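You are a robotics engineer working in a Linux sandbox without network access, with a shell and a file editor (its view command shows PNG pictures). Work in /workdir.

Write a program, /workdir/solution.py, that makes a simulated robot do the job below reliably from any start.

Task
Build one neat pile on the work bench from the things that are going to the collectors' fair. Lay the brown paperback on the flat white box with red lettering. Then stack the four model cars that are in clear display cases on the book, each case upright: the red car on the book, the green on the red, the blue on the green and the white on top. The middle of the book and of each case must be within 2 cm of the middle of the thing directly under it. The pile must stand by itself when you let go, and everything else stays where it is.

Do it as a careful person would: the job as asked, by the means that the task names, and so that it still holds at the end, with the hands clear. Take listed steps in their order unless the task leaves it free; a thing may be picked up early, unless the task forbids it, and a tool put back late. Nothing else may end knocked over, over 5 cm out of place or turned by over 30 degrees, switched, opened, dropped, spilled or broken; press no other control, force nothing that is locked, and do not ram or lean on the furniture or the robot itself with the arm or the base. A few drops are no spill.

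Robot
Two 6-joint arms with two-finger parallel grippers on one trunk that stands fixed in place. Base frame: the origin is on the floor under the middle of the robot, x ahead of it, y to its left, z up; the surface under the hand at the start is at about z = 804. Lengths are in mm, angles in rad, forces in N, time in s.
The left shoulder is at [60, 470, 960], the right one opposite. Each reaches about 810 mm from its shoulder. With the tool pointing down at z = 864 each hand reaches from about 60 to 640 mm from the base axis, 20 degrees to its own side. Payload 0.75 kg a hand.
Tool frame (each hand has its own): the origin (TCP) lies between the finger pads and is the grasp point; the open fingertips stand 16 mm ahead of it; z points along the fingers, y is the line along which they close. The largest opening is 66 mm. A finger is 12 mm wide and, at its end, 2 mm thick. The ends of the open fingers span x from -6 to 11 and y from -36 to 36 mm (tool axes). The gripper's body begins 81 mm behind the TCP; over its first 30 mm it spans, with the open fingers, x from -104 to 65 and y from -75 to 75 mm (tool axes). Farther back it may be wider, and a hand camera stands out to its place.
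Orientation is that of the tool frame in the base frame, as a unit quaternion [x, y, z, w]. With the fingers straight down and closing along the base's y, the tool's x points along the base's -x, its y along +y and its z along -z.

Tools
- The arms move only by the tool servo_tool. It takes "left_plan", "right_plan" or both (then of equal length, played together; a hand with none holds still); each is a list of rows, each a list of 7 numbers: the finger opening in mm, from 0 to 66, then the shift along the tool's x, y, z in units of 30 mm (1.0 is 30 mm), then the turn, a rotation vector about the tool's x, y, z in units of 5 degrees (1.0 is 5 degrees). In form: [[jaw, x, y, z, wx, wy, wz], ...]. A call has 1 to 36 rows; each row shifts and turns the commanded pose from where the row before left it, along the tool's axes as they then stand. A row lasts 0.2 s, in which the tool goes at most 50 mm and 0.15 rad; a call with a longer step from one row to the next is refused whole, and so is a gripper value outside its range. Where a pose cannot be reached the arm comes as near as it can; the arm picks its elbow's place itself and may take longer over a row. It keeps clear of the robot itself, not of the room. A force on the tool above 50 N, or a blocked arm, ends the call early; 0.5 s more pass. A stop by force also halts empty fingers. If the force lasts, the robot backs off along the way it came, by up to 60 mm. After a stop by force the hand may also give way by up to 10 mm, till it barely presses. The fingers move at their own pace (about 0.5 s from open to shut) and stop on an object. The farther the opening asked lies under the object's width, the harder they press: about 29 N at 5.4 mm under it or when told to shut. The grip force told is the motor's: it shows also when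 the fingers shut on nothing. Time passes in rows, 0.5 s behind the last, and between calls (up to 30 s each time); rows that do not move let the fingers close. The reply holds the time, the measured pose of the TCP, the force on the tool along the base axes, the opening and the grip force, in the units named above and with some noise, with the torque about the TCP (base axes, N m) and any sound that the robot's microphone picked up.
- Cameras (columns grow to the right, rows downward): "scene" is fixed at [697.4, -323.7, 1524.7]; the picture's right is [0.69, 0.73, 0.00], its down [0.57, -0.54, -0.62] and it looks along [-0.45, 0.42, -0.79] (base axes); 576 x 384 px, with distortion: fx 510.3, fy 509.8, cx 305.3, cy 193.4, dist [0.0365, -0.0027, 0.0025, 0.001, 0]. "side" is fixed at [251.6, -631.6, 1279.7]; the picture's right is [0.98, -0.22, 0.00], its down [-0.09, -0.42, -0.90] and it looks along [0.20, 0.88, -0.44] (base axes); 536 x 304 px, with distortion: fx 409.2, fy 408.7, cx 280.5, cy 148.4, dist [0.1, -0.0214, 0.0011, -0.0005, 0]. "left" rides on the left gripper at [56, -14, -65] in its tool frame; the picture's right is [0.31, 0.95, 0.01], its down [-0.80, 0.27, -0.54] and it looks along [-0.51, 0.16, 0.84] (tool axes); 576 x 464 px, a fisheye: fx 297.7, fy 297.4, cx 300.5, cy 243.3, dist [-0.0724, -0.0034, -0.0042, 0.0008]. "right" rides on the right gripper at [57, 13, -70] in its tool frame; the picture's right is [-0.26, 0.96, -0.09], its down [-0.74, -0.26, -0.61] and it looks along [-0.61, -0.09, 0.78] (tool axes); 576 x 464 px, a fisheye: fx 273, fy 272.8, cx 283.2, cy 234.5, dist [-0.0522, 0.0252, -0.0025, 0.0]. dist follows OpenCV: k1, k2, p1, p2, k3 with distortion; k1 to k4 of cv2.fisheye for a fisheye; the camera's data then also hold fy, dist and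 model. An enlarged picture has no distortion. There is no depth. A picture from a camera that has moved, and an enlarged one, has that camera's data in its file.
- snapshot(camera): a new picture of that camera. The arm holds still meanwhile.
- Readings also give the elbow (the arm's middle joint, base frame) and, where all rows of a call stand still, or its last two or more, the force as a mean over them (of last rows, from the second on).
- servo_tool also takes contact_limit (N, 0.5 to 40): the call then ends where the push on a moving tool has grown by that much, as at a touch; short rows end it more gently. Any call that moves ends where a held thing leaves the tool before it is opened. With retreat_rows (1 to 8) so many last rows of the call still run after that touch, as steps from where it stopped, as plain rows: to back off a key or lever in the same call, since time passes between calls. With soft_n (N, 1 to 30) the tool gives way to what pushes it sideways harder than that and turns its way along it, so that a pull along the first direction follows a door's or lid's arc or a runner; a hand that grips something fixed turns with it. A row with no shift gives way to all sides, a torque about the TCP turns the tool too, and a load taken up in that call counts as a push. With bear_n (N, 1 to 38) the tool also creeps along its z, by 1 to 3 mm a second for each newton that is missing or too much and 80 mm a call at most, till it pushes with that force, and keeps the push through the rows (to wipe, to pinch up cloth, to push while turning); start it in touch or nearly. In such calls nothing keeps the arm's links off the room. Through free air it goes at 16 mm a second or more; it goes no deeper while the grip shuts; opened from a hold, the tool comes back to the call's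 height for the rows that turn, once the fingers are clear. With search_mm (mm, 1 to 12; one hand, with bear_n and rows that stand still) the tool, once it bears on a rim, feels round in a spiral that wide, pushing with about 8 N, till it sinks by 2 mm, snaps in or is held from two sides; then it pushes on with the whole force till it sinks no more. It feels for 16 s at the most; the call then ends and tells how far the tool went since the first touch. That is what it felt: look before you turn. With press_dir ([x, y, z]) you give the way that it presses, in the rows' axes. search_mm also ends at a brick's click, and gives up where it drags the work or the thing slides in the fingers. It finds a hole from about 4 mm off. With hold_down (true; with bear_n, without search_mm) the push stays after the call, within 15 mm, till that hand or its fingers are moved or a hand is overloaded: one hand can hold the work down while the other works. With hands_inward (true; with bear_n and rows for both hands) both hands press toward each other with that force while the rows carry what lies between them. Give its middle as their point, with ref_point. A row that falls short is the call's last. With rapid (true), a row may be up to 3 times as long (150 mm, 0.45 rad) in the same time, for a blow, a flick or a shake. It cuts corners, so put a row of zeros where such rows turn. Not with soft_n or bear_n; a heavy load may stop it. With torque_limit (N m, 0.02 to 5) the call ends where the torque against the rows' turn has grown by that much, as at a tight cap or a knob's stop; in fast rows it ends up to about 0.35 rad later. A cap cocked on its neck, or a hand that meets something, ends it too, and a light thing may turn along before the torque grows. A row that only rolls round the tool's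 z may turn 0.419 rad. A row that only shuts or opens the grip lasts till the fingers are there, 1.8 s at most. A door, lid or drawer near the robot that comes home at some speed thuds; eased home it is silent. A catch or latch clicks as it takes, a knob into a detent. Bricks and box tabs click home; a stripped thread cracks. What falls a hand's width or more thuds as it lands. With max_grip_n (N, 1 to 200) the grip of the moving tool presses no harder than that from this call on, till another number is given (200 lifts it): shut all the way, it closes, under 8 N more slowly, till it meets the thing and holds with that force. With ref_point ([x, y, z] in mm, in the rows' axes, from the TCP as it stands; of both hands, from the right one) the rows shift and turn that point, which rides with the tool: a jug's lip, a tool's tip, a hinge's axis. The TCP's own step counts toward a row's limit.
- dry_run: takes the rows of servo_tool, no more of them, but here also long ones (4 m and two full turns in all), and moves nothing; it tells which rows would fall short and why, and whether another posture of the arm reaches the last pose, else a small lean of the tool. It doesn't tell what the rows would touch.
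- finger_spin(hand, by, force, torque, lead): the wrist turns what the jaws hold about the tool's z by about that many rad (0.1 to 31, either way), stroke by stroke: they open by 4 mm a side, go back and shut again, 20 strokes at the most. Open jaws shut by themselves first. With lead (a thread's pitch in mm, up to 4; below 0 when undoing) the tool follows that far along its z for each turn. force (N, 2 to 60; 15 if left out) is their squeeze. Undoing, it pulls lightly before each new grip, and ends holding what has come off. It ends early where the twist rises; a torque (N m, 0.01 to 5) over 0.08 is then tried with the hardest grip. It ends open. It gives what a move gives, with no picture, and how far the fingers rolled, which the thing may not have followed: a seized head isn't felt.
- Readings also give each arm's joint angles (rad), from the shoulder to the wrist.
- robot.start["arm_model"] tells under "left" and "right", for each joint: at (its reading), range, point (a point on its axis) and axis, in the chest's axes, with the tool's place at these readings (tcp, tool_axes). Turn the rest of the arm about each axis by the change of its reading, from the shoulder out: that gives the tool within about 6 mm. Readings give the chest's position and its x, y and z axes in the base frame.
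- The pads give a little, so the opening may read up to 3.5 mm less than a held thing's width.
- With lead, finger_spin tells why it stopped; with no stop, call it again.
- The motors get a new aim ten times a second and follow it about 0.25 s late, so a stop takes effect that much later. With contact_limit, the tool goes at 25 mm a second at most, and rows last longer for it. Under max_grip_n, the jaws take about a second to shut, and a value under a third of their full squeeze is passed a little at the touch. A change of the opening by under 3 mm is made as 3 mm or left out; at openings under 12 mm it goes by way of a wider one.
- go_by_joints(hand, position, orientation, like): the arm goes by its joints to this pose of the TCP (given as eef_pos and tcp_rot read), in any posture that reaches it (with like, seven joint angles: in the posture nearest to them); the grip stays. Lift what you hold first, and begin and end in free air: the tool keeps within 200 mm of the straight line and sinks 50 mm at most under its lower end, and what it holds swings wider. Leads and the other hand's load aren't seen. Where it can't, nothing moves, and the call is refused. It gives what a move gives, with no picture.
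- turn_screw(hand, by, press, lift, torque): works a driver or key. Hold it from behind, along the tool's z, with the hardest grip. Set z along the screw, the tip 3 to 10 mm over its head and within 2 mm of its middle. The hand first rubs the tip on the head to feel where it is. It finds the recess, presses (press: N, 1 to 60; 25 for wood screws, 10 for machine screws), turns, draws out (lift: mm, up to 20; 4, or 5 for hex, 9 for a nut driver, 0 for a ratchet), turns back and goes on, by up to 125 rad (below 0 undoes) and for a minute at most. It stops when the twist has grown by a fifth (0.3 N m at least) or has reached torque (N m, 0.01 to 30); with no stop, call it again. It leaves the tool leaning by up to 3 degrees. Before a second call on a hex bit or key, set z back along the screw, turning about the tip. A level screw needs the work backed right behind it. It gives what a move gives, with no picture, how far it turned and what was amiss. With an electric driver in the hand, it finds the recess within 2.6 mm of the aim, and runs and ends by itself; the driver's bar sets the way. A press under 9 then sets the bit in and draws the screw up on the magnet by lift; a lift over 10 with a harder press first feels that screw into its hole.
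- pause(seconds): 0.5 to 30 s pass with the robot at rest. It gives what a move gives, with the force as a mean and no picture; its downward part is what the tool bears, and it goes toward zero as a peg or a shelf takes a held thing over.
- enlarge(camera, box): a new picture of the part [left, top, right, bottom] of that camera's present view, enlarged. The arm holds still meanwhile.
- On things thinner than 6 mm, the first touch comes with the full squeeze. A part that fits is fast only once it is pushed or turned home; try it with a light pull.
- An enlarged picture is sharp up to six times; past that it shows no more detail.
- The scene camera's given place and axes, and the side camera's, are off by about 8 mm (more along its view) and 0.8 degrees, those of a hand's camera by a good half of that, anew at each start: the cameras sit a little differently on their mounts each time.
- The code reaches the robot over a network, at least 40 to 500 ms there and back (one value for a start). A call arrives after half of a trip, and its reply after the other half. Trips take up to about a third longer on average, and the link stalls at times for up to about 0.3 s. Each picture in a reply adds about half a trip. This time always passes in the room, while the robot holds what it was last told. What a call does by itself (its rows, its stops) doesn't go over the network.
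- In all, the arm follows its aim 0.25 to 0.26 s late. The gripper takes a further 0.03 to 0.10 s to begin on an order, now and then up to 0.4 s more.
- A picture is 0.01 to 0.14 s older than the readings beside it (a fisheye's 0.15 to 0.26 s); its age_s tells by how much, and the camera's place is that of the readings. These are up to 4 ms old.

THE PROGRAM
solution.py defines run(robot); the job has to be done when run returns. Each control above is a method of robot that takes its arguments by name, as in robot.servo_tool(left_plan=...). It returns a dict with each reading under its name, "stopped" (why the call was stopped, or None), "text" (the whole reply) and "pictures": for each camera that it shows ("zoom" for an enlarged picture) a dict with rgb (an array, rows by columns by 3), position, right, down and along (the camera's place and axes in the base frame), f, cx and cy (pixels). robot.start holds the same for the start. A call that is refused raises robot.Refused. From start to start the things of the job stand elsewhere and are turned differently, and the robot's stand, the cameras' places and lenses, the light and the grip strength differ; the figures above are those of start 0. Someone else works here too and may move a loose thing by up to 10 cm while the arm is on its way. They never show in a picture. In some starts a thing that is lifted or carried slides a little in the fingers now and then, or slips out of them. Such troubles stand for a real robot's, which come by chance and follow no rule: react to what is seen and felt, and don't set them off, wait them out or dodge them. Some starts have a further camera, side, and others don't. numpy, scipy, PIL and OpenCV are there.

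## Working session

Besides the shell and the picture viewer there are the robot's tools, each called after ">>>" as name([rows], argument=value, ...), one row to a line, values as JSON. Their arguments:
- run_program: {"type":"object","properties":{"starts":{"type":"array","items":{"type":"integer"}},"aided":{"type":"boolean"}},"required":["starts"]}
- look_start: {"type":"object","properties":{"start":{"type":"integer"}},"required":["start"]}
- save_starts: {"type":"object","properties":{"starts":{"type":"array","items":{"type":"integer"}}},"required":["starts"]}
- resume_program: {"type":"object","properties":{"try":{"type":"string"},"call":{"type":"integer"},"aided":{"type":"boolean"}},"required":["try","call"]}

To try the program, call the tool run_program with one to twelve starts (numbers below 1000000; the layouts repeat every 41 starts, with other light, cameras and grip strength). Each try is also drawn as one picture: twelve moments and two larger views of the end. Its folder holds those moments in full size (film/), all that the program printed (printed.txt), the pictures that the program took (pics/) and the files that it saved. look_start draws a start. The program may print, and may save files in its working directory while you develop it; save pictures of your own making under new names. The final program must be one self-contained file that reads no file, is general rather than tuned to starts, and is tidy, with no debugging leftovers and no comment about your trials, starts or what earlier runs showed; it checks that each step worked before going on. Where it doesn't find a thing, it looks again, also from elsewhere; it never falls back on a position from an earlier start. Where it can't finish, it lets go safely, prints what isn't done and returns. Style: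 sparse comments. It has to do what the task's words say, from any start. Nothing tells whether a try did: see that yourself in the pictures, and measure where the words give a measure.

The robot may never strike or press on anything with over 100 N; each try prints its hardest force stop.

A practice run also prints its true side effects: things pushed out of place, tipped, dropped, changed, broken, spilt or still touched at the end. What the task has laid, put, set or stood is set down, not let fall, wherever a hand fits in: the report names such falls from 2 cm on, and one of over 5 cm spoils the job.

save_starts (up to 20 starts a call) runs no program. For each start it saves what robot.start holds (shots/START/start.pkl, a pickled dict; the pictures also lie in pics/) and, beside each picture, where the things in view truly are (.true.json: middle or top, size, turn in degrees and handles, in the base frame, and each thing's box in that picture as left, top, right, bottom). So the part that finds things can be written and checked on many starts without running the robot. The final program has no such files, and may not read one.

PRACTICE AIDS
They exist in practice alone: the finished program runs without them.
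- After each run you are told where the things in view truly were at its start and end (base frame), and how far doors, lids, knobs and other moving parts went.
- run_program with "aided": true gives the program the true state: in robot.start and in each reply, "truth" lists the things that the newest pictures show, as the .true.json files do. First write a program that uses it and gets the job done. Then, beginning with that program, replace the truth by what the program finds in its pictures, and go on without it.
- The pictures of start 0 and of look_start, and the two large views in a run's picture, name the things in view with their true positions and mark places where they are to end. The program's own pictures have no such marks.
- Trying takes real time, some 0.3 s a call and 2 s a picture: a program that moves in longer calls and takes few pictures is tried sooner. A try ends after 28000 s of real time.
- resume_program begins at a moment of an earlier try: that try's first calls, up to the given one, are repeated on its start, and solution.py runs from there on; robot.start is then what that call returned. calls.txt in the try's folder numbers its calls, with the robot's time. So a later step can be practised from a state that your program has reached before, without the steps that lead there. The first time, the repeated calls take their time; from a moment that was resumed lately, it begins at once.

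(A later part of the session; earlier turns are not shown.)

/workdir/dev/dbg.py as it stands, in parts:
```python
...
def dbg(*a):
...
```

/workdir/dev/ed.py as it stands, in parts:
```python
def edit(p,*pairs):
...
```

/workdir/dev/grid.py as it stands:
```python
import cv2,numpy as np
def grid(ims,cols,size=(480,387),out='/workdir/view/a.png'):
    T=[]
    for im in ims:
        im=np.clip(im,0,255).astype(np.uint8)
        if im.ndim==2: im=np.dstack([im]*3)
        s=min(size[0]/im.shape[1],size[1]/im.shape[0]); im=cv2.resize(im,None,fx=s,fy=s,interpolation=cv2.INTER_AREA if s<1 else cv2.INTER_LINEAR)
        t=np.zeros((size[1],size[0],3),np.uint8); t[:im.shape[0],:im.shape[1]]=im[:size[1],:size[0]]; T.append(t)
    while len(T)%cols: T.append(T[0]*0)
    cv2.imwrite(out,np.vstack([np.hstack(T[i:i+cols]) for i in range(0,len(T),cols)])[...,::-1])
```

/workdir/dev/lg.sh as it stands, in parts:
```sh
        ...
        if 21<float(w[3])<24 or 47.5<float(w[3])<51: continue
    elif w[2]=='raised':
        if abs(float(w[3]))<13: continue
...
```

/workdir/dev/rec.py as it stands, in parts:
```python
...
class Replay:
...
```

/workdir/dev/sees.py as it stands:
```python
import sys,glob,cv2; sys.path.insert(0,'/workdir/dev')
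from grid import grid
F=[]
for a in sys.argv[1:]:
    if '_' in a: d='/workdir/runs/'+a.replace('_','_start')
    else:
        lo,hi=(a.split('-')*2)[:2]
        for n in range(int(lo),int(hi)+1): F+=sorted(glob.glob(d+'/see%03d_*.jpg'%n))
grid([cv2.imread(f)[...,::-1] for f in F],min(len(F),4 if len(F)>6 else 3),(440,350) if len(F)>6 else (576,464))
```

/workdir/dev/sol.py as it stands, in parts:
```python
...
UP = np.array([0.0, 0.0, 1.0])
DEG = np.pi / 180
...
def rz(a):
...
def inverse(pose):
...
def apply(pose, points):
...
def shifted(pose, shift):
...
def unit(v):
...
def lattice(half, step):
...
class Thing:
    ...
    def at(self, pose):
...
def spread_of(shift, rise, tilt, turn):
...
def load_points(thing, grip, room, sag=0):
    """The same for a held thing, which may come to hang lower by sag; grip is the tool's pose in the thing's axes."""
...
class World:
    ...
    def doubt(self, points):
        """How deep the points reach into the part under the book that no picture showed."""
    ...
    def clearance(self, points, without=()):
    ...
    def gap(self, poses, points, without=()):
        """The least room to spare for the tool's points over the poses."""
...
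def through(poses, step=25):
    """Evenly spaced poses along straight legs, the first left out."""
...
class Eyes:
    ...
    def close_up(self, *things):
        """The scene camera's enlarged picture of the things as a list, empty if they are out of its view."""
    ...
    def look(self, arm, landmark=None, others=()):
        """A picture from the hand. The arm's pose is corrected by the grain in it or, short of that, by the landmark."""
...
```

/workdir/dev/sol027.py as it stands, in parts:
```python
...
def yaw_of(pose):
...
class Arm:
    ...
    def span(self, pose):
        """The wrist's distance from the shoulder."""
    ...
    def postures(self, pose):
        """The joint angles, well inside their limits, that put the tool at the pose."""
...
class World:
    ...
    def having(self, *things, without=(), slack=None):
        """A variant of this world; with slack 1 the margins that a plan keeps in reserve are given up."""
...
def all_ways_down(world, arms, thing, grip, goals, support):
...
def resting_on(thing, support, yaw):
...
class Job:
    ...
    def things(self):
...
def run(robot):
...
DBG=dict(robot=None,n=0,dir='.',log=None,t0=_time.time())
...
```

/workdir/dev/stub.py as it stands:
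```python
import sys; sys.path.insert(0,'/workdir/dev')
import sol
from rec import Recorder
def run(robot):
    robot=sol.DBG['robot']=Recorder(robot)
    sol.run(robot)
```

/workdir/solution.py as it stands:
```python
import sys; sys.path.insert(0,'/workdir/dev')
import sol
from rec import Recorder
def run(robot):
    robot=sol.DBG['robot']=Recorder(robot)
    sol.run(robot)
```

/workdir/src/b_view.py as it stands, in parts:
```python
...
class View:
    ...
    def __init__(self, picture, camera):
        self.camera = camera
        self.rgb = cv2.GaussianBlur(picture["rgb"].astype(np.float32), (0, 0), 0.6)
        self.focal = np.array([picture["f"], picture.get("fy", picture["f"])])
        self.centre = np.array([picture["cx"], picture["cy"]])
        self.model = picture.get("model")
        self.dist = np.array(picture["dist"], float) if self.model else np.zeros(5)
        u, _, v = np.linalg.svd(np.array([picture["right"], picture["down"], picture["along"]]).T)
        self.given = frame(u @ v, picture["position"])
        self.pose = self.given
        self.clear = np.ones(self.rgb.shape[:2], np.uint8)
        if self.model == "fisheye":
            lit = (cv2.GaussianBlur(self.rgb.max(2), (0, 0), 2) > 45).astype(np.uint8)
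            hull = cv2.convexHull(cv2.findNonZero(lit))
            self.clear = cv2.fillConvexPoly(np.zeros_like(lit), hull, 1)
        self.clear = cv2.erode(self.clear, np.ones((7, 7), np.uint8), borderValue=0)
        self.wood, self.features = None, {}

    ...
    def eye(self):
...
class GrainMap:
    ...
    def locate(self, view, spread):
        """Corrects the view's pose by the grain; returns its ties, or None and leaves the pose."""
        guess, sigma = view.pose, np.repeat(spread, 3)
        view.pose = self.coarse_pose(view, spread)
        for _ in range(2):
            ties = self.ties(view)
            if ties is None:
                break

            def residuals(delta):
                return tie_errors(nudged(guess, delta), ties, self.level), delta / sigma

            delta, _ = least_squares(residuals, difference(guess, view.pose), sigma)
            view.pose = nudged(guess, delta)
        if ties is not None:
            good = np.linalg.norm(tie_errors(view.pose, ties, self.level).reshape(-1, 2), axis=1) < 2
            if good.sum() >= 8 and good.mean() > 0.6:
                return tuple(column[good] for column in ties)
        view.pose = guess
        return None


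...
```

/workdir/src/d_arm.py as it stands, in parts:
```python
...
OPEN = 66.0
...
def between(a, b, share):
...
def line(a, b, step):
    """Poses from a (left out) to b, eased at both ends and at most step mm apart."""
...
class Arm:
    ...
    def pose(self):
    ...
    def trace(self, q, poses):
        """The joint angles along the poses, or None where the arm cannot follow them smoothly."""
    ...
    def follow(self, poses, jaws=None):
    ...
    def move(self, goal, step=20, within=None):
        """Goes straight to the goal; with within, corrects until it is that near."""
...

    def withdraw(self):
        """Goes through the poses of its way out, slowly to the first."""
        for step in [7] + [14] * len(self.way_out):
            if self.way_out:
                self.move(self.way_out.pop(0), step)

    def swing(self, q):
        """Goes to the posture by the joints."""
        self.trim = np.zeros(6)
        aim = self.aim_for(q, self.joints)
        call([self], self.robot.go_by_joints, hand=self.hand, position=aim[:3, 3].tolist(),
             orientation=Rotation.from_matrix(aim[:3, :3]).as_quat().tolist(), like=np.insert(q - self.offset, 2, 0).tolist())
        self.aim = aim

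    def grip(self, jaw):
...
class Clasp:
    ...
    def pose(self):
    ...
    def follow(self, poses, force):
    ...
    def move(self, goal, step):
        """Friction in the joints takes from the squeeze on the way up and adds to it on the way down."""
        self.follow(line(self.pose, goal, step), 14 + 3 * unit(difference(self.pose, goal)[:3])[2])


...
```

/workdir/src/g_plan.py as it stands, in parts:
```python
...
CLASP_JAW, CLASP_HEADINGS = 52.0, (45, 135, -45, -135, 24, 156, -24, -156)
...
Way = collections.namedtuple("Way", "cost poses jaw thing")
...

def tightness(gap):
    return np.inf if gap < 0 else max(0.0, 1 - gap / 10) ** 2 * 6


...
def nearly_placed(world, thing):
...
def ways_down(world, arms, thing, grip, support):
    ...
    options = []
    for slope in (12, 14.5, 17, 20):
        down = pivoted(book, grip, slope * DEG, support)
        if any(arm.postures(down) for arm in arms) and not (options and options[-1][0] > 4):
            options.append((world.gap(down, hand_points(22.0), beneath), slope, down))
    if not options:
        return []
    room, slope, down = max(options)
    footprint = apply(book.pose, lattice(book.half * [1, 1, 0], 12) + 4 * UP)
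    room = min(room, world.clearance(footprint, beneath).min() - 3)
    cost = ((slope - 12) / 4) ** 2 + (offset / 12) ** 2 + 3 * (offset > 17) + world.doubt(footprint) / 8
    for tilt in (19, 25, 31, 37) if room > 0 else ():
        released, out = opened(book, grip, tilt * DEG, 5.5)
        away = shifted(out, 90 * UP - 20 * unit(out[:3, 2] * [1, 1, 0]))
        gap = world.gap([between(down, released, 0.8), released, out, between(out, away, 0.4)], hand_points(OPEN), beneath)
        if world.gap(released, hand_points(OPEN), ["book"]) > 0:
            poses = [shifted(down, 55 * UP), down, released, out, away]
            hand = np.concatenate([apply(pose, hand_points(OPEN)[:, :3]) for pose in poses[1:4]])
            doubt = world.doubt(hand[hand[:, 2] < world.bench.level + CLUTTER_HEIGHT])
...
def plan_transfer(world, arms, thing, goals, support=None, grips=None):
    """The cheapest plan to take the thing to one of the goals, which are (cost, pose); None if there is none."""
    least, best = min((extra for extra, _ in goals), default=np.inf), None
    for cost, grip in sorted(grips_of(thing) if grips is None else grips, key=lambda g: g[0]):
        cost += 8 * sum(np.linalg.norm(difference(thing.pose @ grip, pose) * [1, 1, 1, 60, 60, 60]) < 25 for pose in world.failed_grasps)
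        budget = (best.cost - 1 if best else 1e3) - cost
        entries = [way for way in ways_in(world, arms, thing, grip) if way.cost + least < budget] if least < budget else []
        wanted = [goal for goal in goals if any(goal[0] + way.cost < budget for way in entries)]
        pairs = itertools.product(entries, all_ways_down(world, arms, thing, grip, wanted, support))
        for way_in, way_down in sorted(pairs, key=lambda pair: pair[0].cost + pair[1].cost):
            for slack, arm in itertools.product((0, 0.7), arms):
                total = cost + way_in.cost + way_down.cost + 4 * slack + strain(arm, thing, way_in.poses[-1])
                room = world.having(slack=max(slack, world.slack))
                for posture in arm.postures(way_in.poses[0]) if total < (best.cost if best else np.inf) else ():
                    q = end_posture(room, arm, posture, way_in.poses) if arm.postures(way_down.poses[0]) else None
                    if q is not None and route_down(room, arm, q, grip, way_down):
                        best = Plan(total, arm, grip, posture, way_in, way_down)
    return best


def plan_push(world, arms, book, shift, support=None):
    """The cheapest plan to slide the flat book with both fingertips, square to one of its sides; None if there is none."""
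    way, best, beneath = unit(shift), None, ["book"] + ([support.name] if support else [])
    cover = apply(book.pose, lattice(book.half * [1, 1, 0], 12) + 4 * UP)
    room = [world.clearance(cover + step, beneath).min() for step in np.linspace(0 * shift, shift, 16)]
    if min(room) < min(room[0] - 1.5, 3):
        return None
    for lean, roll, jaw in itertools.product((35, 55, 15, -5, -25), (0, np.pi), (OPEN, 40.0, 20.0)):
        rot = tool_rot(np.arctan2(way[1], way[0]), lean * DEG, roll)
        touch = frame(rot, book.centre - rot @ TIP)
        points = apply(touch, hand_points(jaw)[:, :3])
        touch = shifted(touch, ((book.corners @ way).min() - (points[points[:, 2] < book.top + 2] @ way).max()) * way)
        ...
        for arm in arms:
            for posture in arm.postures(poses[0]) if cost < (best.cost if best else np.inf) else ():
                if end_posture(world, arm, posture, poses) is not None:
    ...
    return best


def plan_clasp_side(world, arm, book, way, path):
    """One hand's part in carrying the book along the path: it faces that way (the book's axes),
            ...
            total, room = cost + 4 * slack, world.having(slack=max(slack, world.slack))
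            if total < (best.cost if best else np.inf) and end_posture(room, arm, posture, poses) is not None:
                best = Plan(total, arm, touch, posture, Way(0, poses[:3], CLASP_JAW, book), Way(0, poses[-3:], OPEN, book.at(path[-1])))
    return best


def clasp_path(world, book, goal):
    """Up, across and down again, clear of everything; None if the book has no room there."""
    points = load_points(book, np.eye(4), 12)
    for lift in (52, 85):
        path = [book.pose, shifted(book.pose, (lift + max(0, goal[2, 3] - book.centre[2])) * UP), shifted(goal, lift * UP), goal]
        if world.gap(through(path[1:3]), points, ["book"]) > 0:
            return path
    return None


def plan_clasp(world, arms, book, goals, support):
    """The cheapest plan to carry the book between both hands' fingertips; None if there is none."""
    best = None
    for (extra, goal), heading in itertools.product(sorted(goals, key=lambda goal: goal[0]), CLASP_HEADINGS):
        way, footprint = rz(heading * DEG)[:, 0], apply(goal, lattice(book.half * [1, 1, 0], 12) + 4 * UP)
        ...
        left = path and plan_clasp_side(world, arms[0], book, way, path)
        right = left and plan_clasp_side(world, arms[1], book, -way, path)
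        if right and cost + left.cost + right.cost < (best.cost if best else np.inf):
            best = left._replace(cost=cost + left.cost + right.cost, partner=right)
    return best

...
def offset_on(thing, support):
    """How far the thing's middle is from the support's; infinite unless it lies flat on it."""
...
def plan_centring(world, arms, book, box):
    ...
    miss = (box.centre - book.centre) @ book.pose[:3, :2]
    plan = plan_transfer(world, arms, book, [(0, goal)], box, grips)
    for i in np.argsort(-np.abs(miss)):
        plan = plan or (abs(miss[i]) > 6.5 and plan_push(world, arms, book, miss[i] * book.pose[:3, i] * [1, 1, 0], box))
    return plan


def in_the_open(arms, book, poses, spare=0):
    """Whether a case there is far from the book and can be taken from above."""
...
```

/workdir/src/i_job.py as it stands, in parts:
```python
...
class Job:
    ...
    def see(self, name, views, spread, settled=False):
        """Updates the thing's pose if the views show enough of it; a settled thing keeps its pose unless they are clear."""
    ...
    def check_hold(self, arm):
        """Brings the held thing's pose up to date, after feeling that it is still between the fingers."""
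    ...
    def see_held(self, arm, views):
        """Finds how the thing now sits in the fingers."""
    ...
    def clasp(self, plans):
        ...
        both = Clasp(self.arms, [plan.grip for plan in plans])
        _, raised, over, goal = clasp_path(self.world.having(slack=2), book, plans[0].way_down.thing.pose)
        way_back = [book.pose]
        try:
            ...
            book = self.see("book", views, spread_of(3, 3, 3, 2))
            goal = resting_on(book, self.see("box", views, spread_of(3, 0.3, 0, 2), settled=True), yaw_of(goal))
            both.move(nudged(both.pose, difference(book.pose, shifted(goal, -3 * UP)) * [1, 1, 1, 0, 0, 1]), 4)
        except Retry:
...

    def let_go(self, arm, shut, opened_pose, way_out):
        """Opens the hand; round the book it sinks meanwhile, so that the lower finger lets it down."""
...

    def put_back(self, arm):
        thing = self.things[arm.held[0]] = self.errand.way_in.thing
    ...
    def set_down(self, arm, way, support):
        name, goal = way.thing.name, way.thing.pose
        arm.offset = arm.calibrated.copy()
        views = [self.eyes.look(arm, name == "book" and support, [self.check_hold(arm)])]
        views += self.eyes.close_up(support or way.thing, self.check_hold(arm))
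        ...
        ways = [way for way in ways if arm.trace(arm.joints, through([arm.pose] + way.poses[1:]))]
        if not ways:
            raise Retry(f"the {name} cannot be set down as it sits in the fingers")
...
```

```bash
cd /workdir && cat > dev/span.sh <<'EOF'
#!/bin/bash
awk -F'[][ ]' -v a=$2 -v b=$3 '$2>=a && $2<=b' /workdir/runs/${1/_/_start}/log.txt | sed 's/  */ /g; s/\[ /[/g' | cut -c1-200
EOF
chmod +x dev/span.sh; dev/span.sh 027_29 60 82; python dev/sees.py 027_29 6-8
```

```text
[63 93s] feel [-0.1 -1.5 0.3]
[64 94s] feel [-1.5 -0.8 -2.3]
[66 96s] see#4 book share 0.92 [132] moved [1.7 -2.2 -0.6] [0.3 0.1 0.2] at [457.2 226.6 864.2]
[68 99s] grip 21.7
[69 102s] raised 3.54
[69 102s] lifted 21.7
[72 103s] see#5 book share 0.88 [95, 203] moved [-1.3 -1.9 -1.5] [0.1 1. 0.9] at [452.5 225.2 938.7]
[75 109s] landmark 1.0 [0.4 3.3 0.2]
[76 109s] see#6 book share 0.98 [88, 153] moved [-0.1 1.7 -0.2] [-0.3 -0.3 -0.1] at [312.1 50.3 904.7]
[76 109s] see#7 box share 0.97 [116, 77] moved [0.1 -0. -0. ] [0. 0. 0.1] at [321.6 37.1 818.3]
[79 115s] down [0.3 -0.8 -0.8]
[81 120s] RETRY the left hand is held up
```

View /workdir/view/a.png

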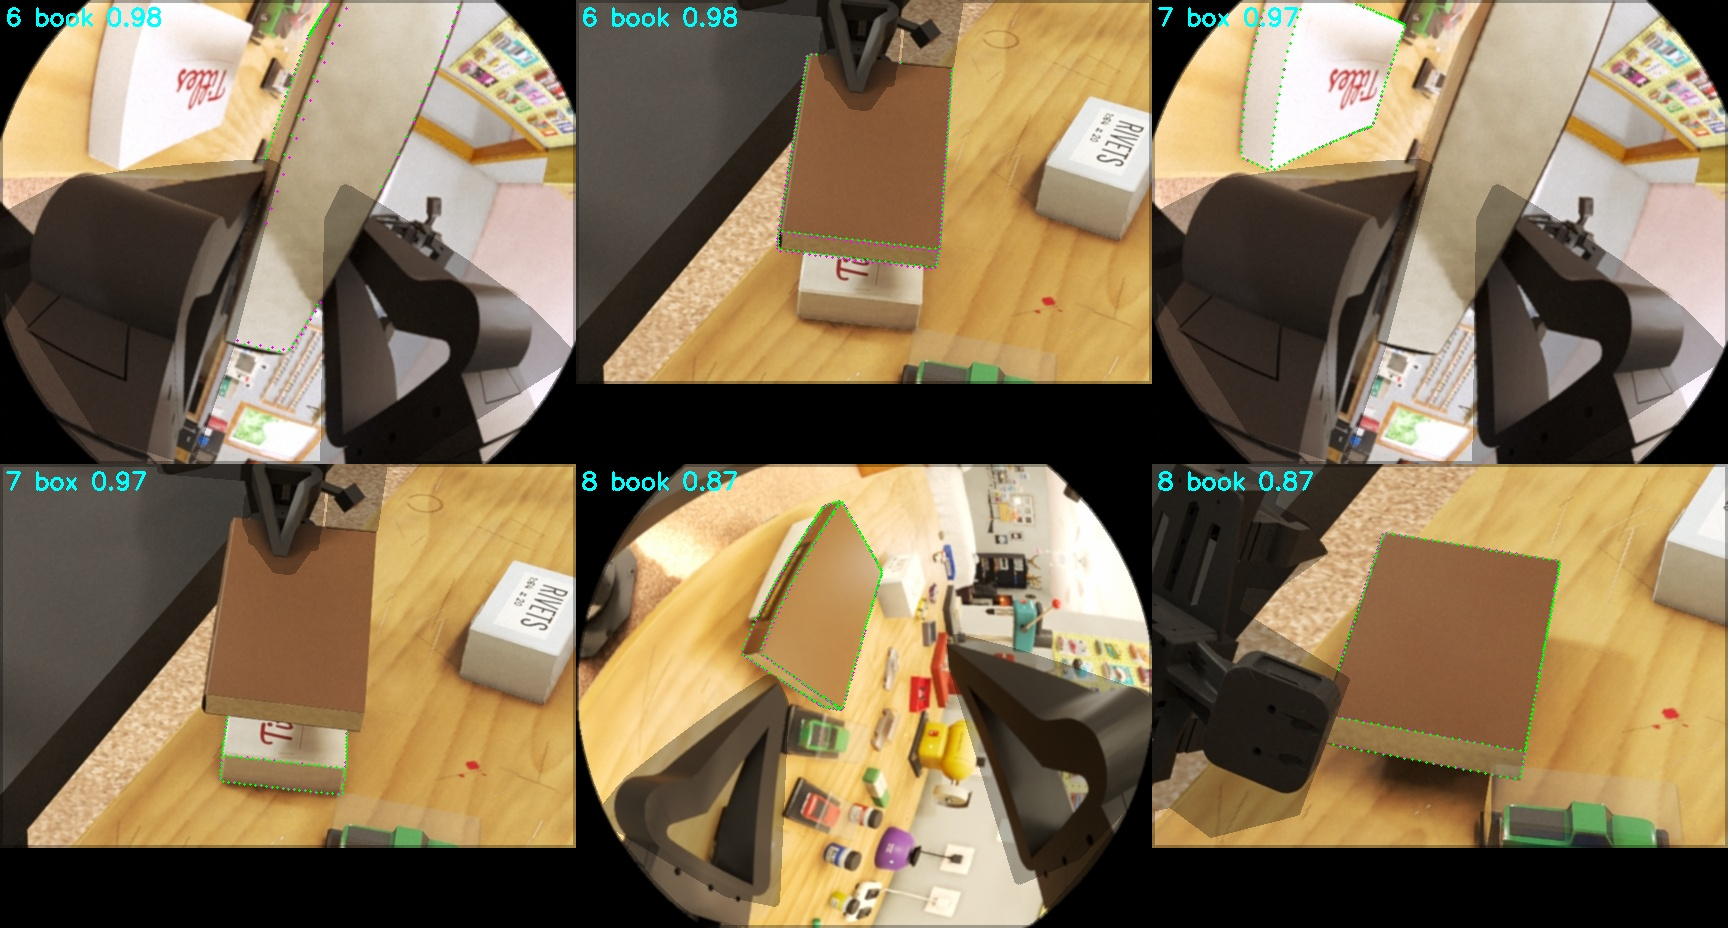

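```bash
cd /workdir && dev/span.sh 027_29 345 357;  dev/span.sh 027_29 520 560; python dev/sees.py 027_29 34 63-64 66; sed -n 1,156p src/e_things.py
```

```text
[346 459s] see#31 book share 0.91 [177, 160, 25] moved [-1.1 3.8 -1.4] [-0.1 -0.2 -1. ] at [321.2 39.4 844. ]
[346 459s] PLAN red right c0.2(0.0 0.0) tip[1. 0. -11.] head -1>106 pitch 75>75 jaw66 [499.9 -140.2 826.6] > [321.2 39.4 878.5] 106
[352 467s] see#32 red share 0.87 [69, 58] moved [0.3 -0.2 0.1] [-0. -0. -0.] at [500.2 -140.4 826.7]
[356 471s] see#33 red share 0.38 [68] moved [0.6 -3.1 0. ] [-0. 0. 0.3] at [500.8 -143.5 826.7]
[357 471s] see#34 red share 0.26 [68, 58] moved [0.3 -3.1 0. ] [-0. 0. 0.4] at [500.6 -143.5 826.7]
[357 471s] RETRY the red is not where it should be
[522 684s] feel [0.6 0.6 0.3]
[523 686s] feel [1.5 0.8 0.6]
[525 687s] see#61 white share 0.78 [50] moved [-1.3 2.2 -0.4] [-0.1 -0.1 -0.2] at [401. -220.3 826.5]
[527 689s] grip 49.3
[528 692s] raised 3.28
[528 692s] lifted 49.3
[531 694s] see#62 white share 0.83 [47, 2] moved [0.7 -0.5 1.8] [2.4 0.1 -0.4] at [402.9 -221.6 897.9]
[535 702s] see#63 white share 0.74 [49, 48] moved [1.4 -1. -14.1] [-9.3 -2.9 1. ] at [319.1 35.9 1044.9]
[535 702s] see#64 white share 0.76 [50, 55] moved [-0.2 0.4 -2.6] [-2.8 -0.7 0.5] at [318.9 36.3 1042.3]
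[535 702s] see#65 blue share 0.93 [20, 69] moved [-0.3 1.5 -0.6] [0. 0. -0.1] at [320.8 39.4 970.3]
[538 709s] down [-0.8 1. -2.3]
[544 715s] see#66 white share 0.53 [68, 69] moved [3.3 -10.6 -1.5] [0.1 -0.1 -1. ] at [324.2 28.8 1015.8]
[544 715s] see#67 blue share 0.93 [15, 53] moved [0.3 0.1 -0.1] [-0. 0. -0.2] at [321.1 39.4 970.3]
[548 722s] see#68 book share 0.99 [162] moved [-0. -0.1 0.1] [0. -0. -0.] at [320.8 39. 844. ]
[548 722s] see#69 red share 0.71 [41] moved [-1.1 0.2 0. ] [-0. 0. 1.4] at [317.9 37.7 878.1]
[548 722s] see#70 green share 1.00 [44] moved [-0.5 0.8 0.1] [0. -0. 0.1] at [318.8 38.3 924.1]
[548 722s] see#71 blue share 1.00 [53] moved [-0.3 0. 0. ] [-0. -0. 0.2] at [320.8 39.4 970.3]
[548 722s] see#72 white share 0.68 [69] moved [0.8 0.4 0.1] [-0. 0. 0.9] at [325. 29.2 1015.9]
# ---------------------------------------------------------------- things

class Thing:
    """A cuboid of the job: x is its length and z its top's normal. The edges that show best are those of its slab."""

    def __init__(self, name, pose):
        self.name, self.pose, self.cased = name, pose, name in CARS
        size, slab, rise = {"box": ((120, 90, 30), (120, 90, 26), 0), "book": ((178, 112, 22), (178, 110.5, 21), 0)}.get(
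            name, ((102, 50, 47), (101.3, 49.5, 5.5), -19.3))
        self.half, self.slab, self.rise = np.array(size) / 2, np.array(slab) / 2, rise

    def at(self, pose):
        other = copy.copy(self)
        other.pose = pose
        return other

    @property
    def centre(self):
        return self.pose[:3, 3]

    @property
    def top(self):
        return self.centre[2] + np.abs(self.pose[2, :3]) @ self.half

    @property
    def bottom(self):
        return 2 * self.centre[2] - self.top

    @property
    def level(self):
        return self.pose[2, 2] > np.cos(4 * DEG)

    @property
    def corners(self):
        return apply(self.pose, CORNERS * self.half)

    @property
    def surface(self):
        return apply(self.pose, skin(self.half, 10))

    def distance(self, points):
        """Signed distance of the points from the thing."""
        out = np.abs((points - self.centre) @ self.pose[:3, :3]) - self.half
        return np.linalg.norm(np.maximum(out, 0), axis=-1) + np.minimum(out.max(-1), 0)

    def hides(self, eye, points):
        a, b = ((p - self.centre) @ self.pose[:3, :3] for p in (eye, points))
        ends = (np.array([-self.half, self.half])[:, None] - a) / np.where(np.abs(b - a) < 1e-6, 1e-6, b - a)
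        return np.maximum(ends.min(0).max(1), 0) < np.minimum(ends.max(0).min(1), 0.99)

    def solids(self):
        """The parts that cannot be seen through: the slab and the car on it."""
        slab, car = self.at(self.pose @ frame(pos=self.rise * UP)), self.at(self.pose @ frame(pos=-4 * UP))
        slab.half, car.half = self.slab + 0.5, np.array([38, 15, 12])
        return [slab, car] if self.cased else [slab]

    def outline(self, view, others=(), spacing=4):
        """The slab's edges that the view can show."""
        middle = self.rise * UP
        eye, edges = apply(inverse(self.pose), view.eye) - middle, []
        for a in range(3):
            b, c = (a + 1) % 3, (a + 2) % 3
            for s, t in itertools.product((-1, 1), repeat=2):
                facing = int(s * eye[b] > self.slab[b]) + int(t * eye[c] > self.slab[c])
                if facing == 1 or (facing == 2 and a != 2 and not self.cased):
                    spot, along = np.zeros(3), np.eye(3)[a] * self.slab[a]
                    spot[b], spot[c] = s * self.slab[b], t * self.slab[c]
                    edges.append((middle + spot - along, middle + spot + along, -spot))
        outline = Outline(edges, spacing, 2.5)
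        points = apply(self.pose, outline.points)
        shown = view.sees(view.project(points))
        for solid in self.solids()[1:] + [s for other in others if other.name != self.name for s in other.solids()]:
            shown &= ~solid.hides(view.eye, points)
        return outline.keep(shown)


def sharpness(view, point):
    """Pixels to a millimetre at the point."""
    return view.focal[0] / np.linalg.norm(view.eye - point)


def spread_of(shift, rise, tilt, turn):
    return np.diag([shift, shift, rise, tilt * DEG, tilt * DEG, turn * DEG])


def fit_edges(thing, views, spread, others=(), reaches=(6, 4, 2.5, 1.5), resize=0.0):
    """Draws the thing onto the edges in the views, within the spread (columns: ways it may move).
    Returns the fitted thing and the share of its outline that then lies on an edge."""
    views = [v for v in views if sharpness(v, thing.centre) > 0.55]
    count = spread.shape[1]
    x, fitted, share = np.zeros(count + 2), thing, 0.0
    for reach in reaches:
        found = []
        for view in views:
            outline = fitted.outline(view, others)
            if len(outline.points) > 8:
                pixels, normals = outline.in_picture(view, fitted.pose)
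                scale = sharpness(view, fitted.centre)
                offsets, weights = nearest_edges(view, pixels, normals, int(np.clip(reach * scale, 2, 24)), thing.cased)
                found.append((view, outline.points / np.r_[1 + resize * x[count:], 1], pixels + normals * offsets[:, None],
                              normals / max(1, scale * 0.7), weights))
        if sum((weights > 0).sum() for *_, weights in found) < 15:
            return thing, 0.0

        def misses(x):
            pose, size = nudged(thing.pose, spread @ x[:count]), np.r_[1 + resize * x[count:], 1]
            return np.concatenate([np.sum((view.project(apply(pose, points * size)) - pixels) * normals, 1)
                                   for view, points, pixels, normals, _ in found])

        weights = np.concatenate([weights for *_, weights in found])
        x, _ = least_squares(lambda x: (misses(x) * weights * 6 / (1.5 + reach), 2 * x), x, np.ones(len(x)), 4)
        fitted, size = thing.at(nudged(thing.pose, spread @ x[:count])), np.r_[1 + resize * x[count:], 1]
        fitted.half, fitted.slab = thing.half * size, thing.slab * size
        share = np.mean((np.abs(misses(x)) < 1.2) & (weights > 0))
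    return fitted, share


def evolve(merit, count, rng, rounds=14, size=1500):
    """Looks for the best of merit(x) with x about normally distributed."""
    tries = rng.normal(size=(3 * size, count))
    for width in np.geomspace(0.3, 0.01, rounds):
        best = tries[np.argsort(-merit(tries))[:size // 15]]
        mixed = best[rng.integers(len(best), size=(3, size))]
        tries = np.r_[best, mixed[0] + 0.7 * (mixed[1] - mixed[2]) * rng.random((size, 1))
                      + width * rng.normal(size=(size, count)) * rng.random((size, 1))]
    return best[0]


def all_nudged(pose, deltas):
    poses = np.tile(pose, (len(deltas), 1, 1))
    poses[:, :3, :3] = Rotation.from_rotvec(deltas[:, 3:]).as_matrix() @ pose[:3, :3]
    poses[:, :3, 3] += deltas[:, :3]
    return poses


def track(thing, views, spread, others=()):
    """Like fit_edges, for a thing that may lie well away from where it is thought to be."""
    outlines = [(view, thing.outline(view, others, 6)) for view in views]
    outlines = [(view, outline) for view, outline in outlines if len(outline.points) > 5]
    count = sum(len(outline.points) for _, outline in outlines)
    near = fit_edges(thing, views, spread, others, (4, 2.5, 1.5))
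    if not count or near[1] > 0.75:
        return near

    def merit(tries):
        poses = np.r_[[thing.pose], all_nudged(thing.pose, tries @ spread.T)]
        edges = sum(edge_merit(view, outline, poses, thing.cased, np.clip(sharpness(view, thing.centre), 1.2, 3.0))
                    for view, outline in outlines)
        return edges[1:] / count - 0.004 * (tries ** 2).sum(1)

    found = thing.at(nudged(thing.pose, spread @ evolve(merit, spread.shape[1], np.random.default_rng(0), 9, 500)))
    far = fit_edges(found, views, spread, others, (3, 2, 1.5))
    return far if far[1] > near[1] + 0.1 else near


# ---------------------------------------------------------------- finding things in many views
```

View /workdir/view/a.png

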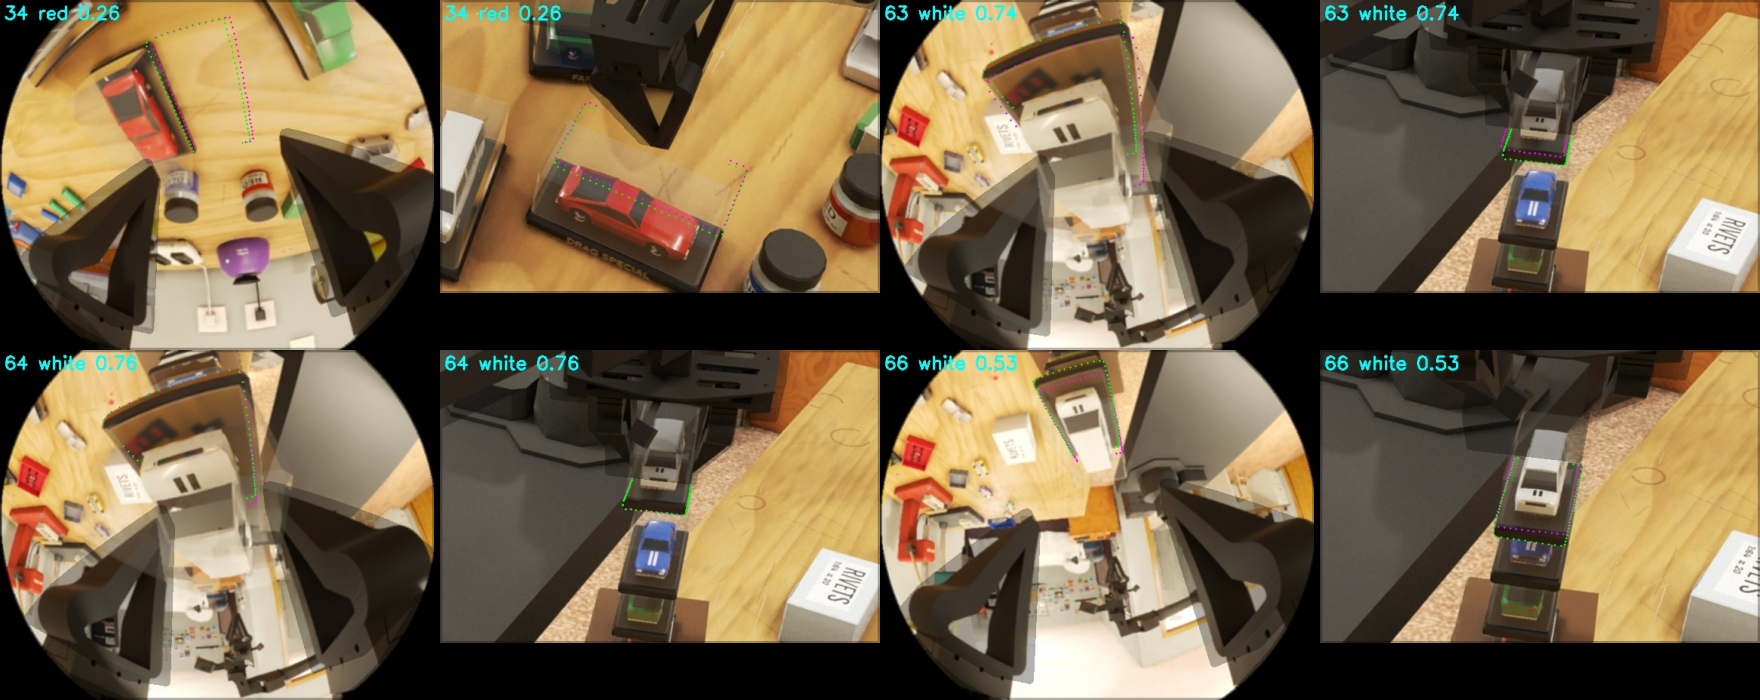

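```bash
mkdir -p /tmp/rp && cd /tmp/rp && cat > /tmp/t.py <<'EOF'
import sys; sys.path.insert(0,'/workdir/dev')
import sol027 as S, rec, numpy as np
r=S.DBG['robot']=rec.Replay('/workdir/runs/027_start57')
S.dbg_see=lambda *a:None
old=S.Job.set_down
def sd(self,arm,way,support):
    try: return old(self,arm,way,support)
    except S.Retry as e:
        print(e); goal=S.resting_on(way.thing,self.things[support.name],S.yaw_of(way.thing.pose))
        ways=S.all_ways_down(self.world.having(slack=2),[arm],way.thing,arm.held[1],[(0,goal)],support); print(len(ways),arm.joints,arm.limits,arm.reach)
        for w in ways[:1]+[way]:
            for p in w.poses: print(arm.span(p),arm.postures(p))
        raise rec.End()
S.Job.set_down=sd
try: S.run(r)
except rec.End as e: print(e,r.n)
EOF
OMP_NUM_THREADS=1 python /tmp/t.py 2>&1 | tail -16 | cut -c1-200
```

```text
a move was stopped: stopped in row 8 (left hand): the force on the tool passed its limit at 50 N (the readings are from after the stop); the commanded pose is now the measured one
a move was stopped: stopped in row 4 (left hand): the held thing left the tool; the commanded pose is now the measured one
the red cannot be set down as it sits in the fingers
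2 [ 1.1  0.9  0.7  0.3  1.6 -1.3] [[-3.  -1.7  0.1 -3.  -1.7 -3. ]
 [ 3.   1.1  3.   3.   2.1  3. ]] 598.8330139785438
590.597324127586 [array([ 1.1,  0.9,  0.6,  0.2,  1.6, -1.3]), array([ 1.1,  0.9,  0.6, -2.9, -1.6,  1.8])]
580.0526948493432 [array([ 1.1,  0.9,  0.8,  0.3,  1.4, -1.4]), array([ 1.1,  0.9,  0.8, -2.9, -1.4,  1.8])]
580.0526948493432 [array([ 1.1,  0.9,  0.8,  0.3,  1.4, -1.4]), array([ 1.1,  0.9,  0.8, -2.9, -1.4,  1.8])]
588.7265647641406 [array([ 1. ,  0.9,  0.7,  0.2,  1.6, -1.3]), array([ 1. ,  0.9,  0.7, -2.9, -1.6,  1.8])]
599.1810482351439 []
589.6540486464062 [array([ 1.1,  0.9,  0.7,  0.2,  1.6, -1.3]), array([ 1.1,  0.9,  0.7, -2.9, -1.6,  1.8])]
579.1384922824709 [array([ 1.1,  0.9,  0.8,  0.2,  1.4, -1.4]), array([ 1.1,  0.9,  0.8, -2.9, -1.4,  1.8])]
579.1384922824709 [array([ 1.1,  0.9,  0.8,  0.2,  1.4, -1.4]), array([ 1.1,  0.9,  0.8, -2.9, -1.4,  1.8])]
587.6919390446378 [array([ 1. ,  0.9,  0.7,  0.2,  1.5, -1.3]), array([ 1. ,  0.9,  0.7, -2.9, -1.5,  1.8])]
598.0628110969774 [array([ 1. ,  0.9,  0.5,  0.2,  1.7, -1.3]), array([ 1. ,  0.9,  0.5, -2.9, -1.7,  1.8])]
 560
```

```bash
cd /workdir && cat > /tmp/e.py <<'EOF'
import sys; sys.path.insert(0,'/workdir/dev')
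from ed import edit
edit('d_arm.py',('    def withdraw','    def swing','''    def withdraw(self):
        """Goes through the poses of its way out: slowly to the first, and to the last as far as it can."""
        step = 7
        while self.way_out:
            goal = self.way_out.pop(0)
            for _ in range(0 if self.way_out else 8):
                if not self.trace(self.joints, line(self.pose, goal, step)):
                    goal = between(self.pose, goal, 0.8)
            self.move(goal, step)
            step = 14

'''),('14 + 3 * unit','14 + 2 * unit'))
edit('g_plan.py',
('''    plan = plan_transfer(world, arms, book, [(0, goal)], box, grips)
    for i in np.argsort(-np.abs(miss)):
        plan = plan or (abs(miss[i]) > 6.5 and plan_push(world, arms, book, miss[i] * book.pose[:3, i] * [1, 1, 0], box))
    return plan
''','''    plan = plan_transfer(world, arms, book, [(0, goal)], box, grips)
    if plan and offset_on(plan.way_down.thing, box) < offset_on(book, box) - 4:
        return plan
    shifts = [miss[i] * book.pose[:3, i] * [1, 1, 0] for i in np.argsort(-np.abs(miss)) if abs(miss[i]) > 6.5]
    pushes = (plan_push(world, arms, book, shift, box) for shift in shifts if offset_on(book, box) > 14.5)
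    return next(filter(None, pushes), None)
'''),
('def clasp_path','def plan_clasp(','''def clasp_path(book, goal, height):
    """Up to the height, across and down again."""
    return [book.pose, *(shifted(pose, (height - pose[2, 3]) * UP) for pose in (book.pose, goal)), goal]


'''),
('''    for (extra, goal), heading in itertools.product(sorted(goals''','''        right = left and''','''    points = load_points(book, np.eye(4), 12)
    for lift, heading, (extra, goal) in itertools.product((30, 52, 85), CLASP_HEADINGS, goals):
        way, path = rz(heading * DEG)[:, 0], clasp_path(book, goal, goal[2, 3] + lift)
        room = world.clearance(footprint(book.at(goal)), ["book", support.name]).min() - 3
        cost = extra + 25 * (not book.level) + 9 * (heading % 45 > 0) + (lift - 30) / 10 + tightness(room)
        if max(book.pose[1, :3] @ way, goal[1, :3] @ way) > -0.3 or cost >= cost_of(best):
            continue
        left = world.gap(through(path[1:3]), points, ["book"]) > 0 and plan_clasp_side(world, arms[0], book, way, path)
'''),
('left.cost + right.cost < (best.cost if best else np.inf)','left.cost + right.cost < cost_of(best)'),
('Way(0, poses[-3:], OPEN, book.at(path[-1]))','Way(0, [path[2] @ touch, *poses[-3:]], OPEN, book.at(path[-1]))'),
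('if total < (best.cost if best else np.inf) and end','if total < cost_of(best) and end'),
('if cost < (best.cost if best else np.inf) else','if cost < cost_of(best) else'),
('if total < (best.cost if best else np.inf) else','if total < cost_of(best) else'),
('''def tightness''','''def cost_of(plan):
    return plan.cost if plan else np.inf


def footprint(book):
    return apply(book.pose, lattice(book.half * [1, 1, 0], 12) + 4 * UP)


def tightness'''),
('''    footprint = apply(book.pose, lattice(book.half * [1, 1, 0], 12) + 4 * UP)
    room = min(room, world.clearance(footprint, beneath)''','''    room = min(room, world.clearance(footprint(book), beneath)'''),
('world.doubt(footprint) / 8','world.doubt(footprint(book)) / 8'),
('''    cover = apply(book.pose, lattice(book.half * [1, 1, 0], 12) + 4 * UP)
    room = [world.clearance(cover + step''','''    room = [world.clearance(footprint(book) + step'''))
edit('i_job.py',
('''        _, raised, over, goal = clasp_path(self.world.having(slack=2), book, plans[0].way_down.thing.pose)
''','''        height = (plans[0].way_down.poses[0] @ inverse(plans[0].grip))[2, 3]
        _, raised, over, goal = clasp_path(book, plans[0].way_down.thing.pose, height)
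'''),
('''            goal = resting_on(book, self.see("box", views, spread_of(3, 0.3, 0, 2), settled=True), yaw_of(goal))
''','''            box = self.see("box", [view for view in views if view.located], spread_of(3, 0.3, 0, 2), settled=True)
            goal = resting_on(book, box, yaw_of(goal))
'''),
('    def let_go','    def put_back','''    def let_go(self, arm, shut, released, way_out):
        """Opens the hand. Round the book it sinks meanwhile, so that the lower finger lets it down;
        where that finger catches on the support, it draws back a little."""
        thing, arm.held, arm.way_out = self.things[arm.held[0]], None, way_out
        if thing.cased:
            return arm.grip(OPEN)
        arm.follow([between(shut, released, t) for t in np.linspace(0.1, 1, 10)], np.linspace(26, OPEN, 10))
        back = -6 * unit(released[:3, 2] * [1, 1, 0])
        for _ in range(2):
            dbg("sunk", arm.pose[2, 3] - released[2, 3])  # dbg
            if arm.pose[2, 3] > released[2, 3] + 9:
                released = shifted(released, back)
                arm.move(shifted(arm.pose, back + 3 * UP), 3)
                arm.move(released, 4)
        return arm.move(released, 4, 1.5)

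'''),
('''        arm.offset = arm.calibrated.copy()
        views = [self.eyes.look(arm, name == "book" and support''','''        if not ways:''','''        if not nearly_placed(self.world, self.errand.way_in.thing):
            arm.offset = arm.calibrated.copy()
            views = [self.eyes.look(arm, name == "book" and support, [self.check_hold(arm)])]
            views += self.eyes.close_up(support or way.thing, self.check_hold(arm))
            self.see_held(arm, views)
            if support:
                support = self.see(support.name, views, spread_of(3, 0.5, 0, 2), settled=True)
                goal = resting_on(way.thing, support, yaw_of(goal))
        ways = all_ways_down(self.world.having(slack=2), [arm], way.thing, arm.held[1], [(0, goal)], support)
        ways = [way for way in ways if arm.trace(arm.joints, through([arm.pose] + way.poses[1:4]))]
'''))
edit('b_view.py',('self.wood, self.features = None, {}','self.wood, self.features, self.located = None, {}, camera == "scene"'),
('''                return tuple(column[good] for column in ties)''','''                view.located = True
                return tuple(column[good] for column in ties)'''))
EOF
python /tmp/e.py && ./build.sh && sed -i "s/    elif w\[2\]=='raised':/    elif w[2]=='sunk':\n        if abs(float(w[3]))<6: continue\n    elif w[2]=='raised':/" dev/lg.sh && echo 13 14 16 57 | OMP_NUM_THREADS=1 xargs -P2 -n2 python dev/t_brief.py; cat dev/dbg.py
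```

```text
16  re23 gr1 CLASP10 RE1 GR0 BL0 WH0 9s
57  re2 gr1 CLASP8 RE0 GR1 BL0 WH0 10s
13  BO14 BO8 RE0 GR26 bl0 BL0 wh2 WH1 35s
14  wh2 BO10 RE0 GR1 BL0 WH0 22s

# ---- dev only
import time as _time
np.set_printoptions(precision=1,suppress=True,linewidth=200)
DBG=dict(robot=None,n=0,dir='.',log=None,t0=_time.time())
def dbg(*a):
    r=DBG['robot']
    if r is None: return
    if DBG['log'] is None: DBG['log']=open(DBG['dir']+'/log.txt','w')
    print('[%d %.0fs]'%(r.n,r.t),*[round(float(x),2) if isinstance(x,(float,np.floating)) else x for x in a],file=DBG['log'],flush=True)
def dbg_plan(p,job):
    if DBG['robot'] is not None:
        import pickle; DBG['k']=DBG.get('k',0)+1; arms=[copy.copy(a) for a in job.arms]
        for a in arms: a.robot=None
        if p is None or DBG['k']==1 or p.cost>12: pickle.dump((job.world,arms),open('%s/w%d.pk'%(DBG['dir'],DBG['k']),'wb'))
    if p is None: return dbg('plan NONE')
    if p.grip is None: return dbg('PUSH',p.arm.hand,p.cost,p.way_down.thing.centre-p.way_in.thing.centre)
    if p.partner: return dbg('CLASP c%.1f'%p.cost,*[x for q in (p,p.partner) for x in (apply(q.grip,TIP).round(),'lean%.0f'%(np.arccos(-q.grip[2,2])/DEG),q.way_in.jaw)],p.way_in.thing.centre,'>',p.way_down.thing.centre,round(yaw_of(p.way_down.thing.pose)/DEG))
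    w=p.way_in.poses[2]; d=p.way_down.poses[2]
    dbg('PLAN %s %s c%.1f(%.1f %.1f) tip%s head %.0f>%.0f pitch %.0f>%.0f jaw%.0f'%(p.way_in.thing.name,p.arm.hand,p.cost,p.way_in.cost,p.way_down.cost,apply(p.grip,TIP).round(),np.arctan2(w[1,2],w[0,2])/DEG,np.arctan2(d[1,2],d[0,2])/DEG,-np.arcsin(np.clip(w[2,2],-1,1))/DEG,-np.arcsin(np.clip(d[2,2],-1,1))/DEG,p.way_in.jaw),p.way_in.thing.centre,'>',p.way_down.thing.centre,round(yaw_of(p.way_down.thing.pose)/DEG))
def dbg_see(job,thing,views,share):
    if DBG['robot'] is None: return
    old=job.things.get(thing.name,thing); d=difference(old.pose,thing.pose); DBG['n']+=1; counts=[]
    for k,v in enumerate(views):
        im=np.ascontiguousarray((v.rgb*(0.7+0.3*v.clear[...,None])).clip(0,255).astype(np.uint8))
        for t,c in ((old,(255,0,255)),(thing,(0,255,0))):
            o=t.outline(v,job.things.values())
            for p in v.project(apply(t.pose,o.points)): cv2.circle(im,tuple(int(round(x)) for x in p),1,c,-1)
        counts.append(len(o.points))
        cv2.putText(im,'%d %s %.2f'%(DBG['n'],thing.name,share),(5,25),0,0.8,(0,255,255),2)
        cv2.imwrite('%s/see%03d_%d.jpg'%(DBG['dir'],DBG['n'],k),im[...,::-1])
    dbg('see#%d'%DBG['n'],thing.name,'share %.2f'%share,counts,'moved',d[:3],d[3:]/DEG,'at',thing.centre)
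World.failed_grasps=[]
```

```bash
cd /workdir && cp dev/stub.py solution.py && cp dev/sol.py dev/sol028.py && df -h /workdir | tail -1
```

```text
/dev/vda        252G   12G   71G  14% /
```

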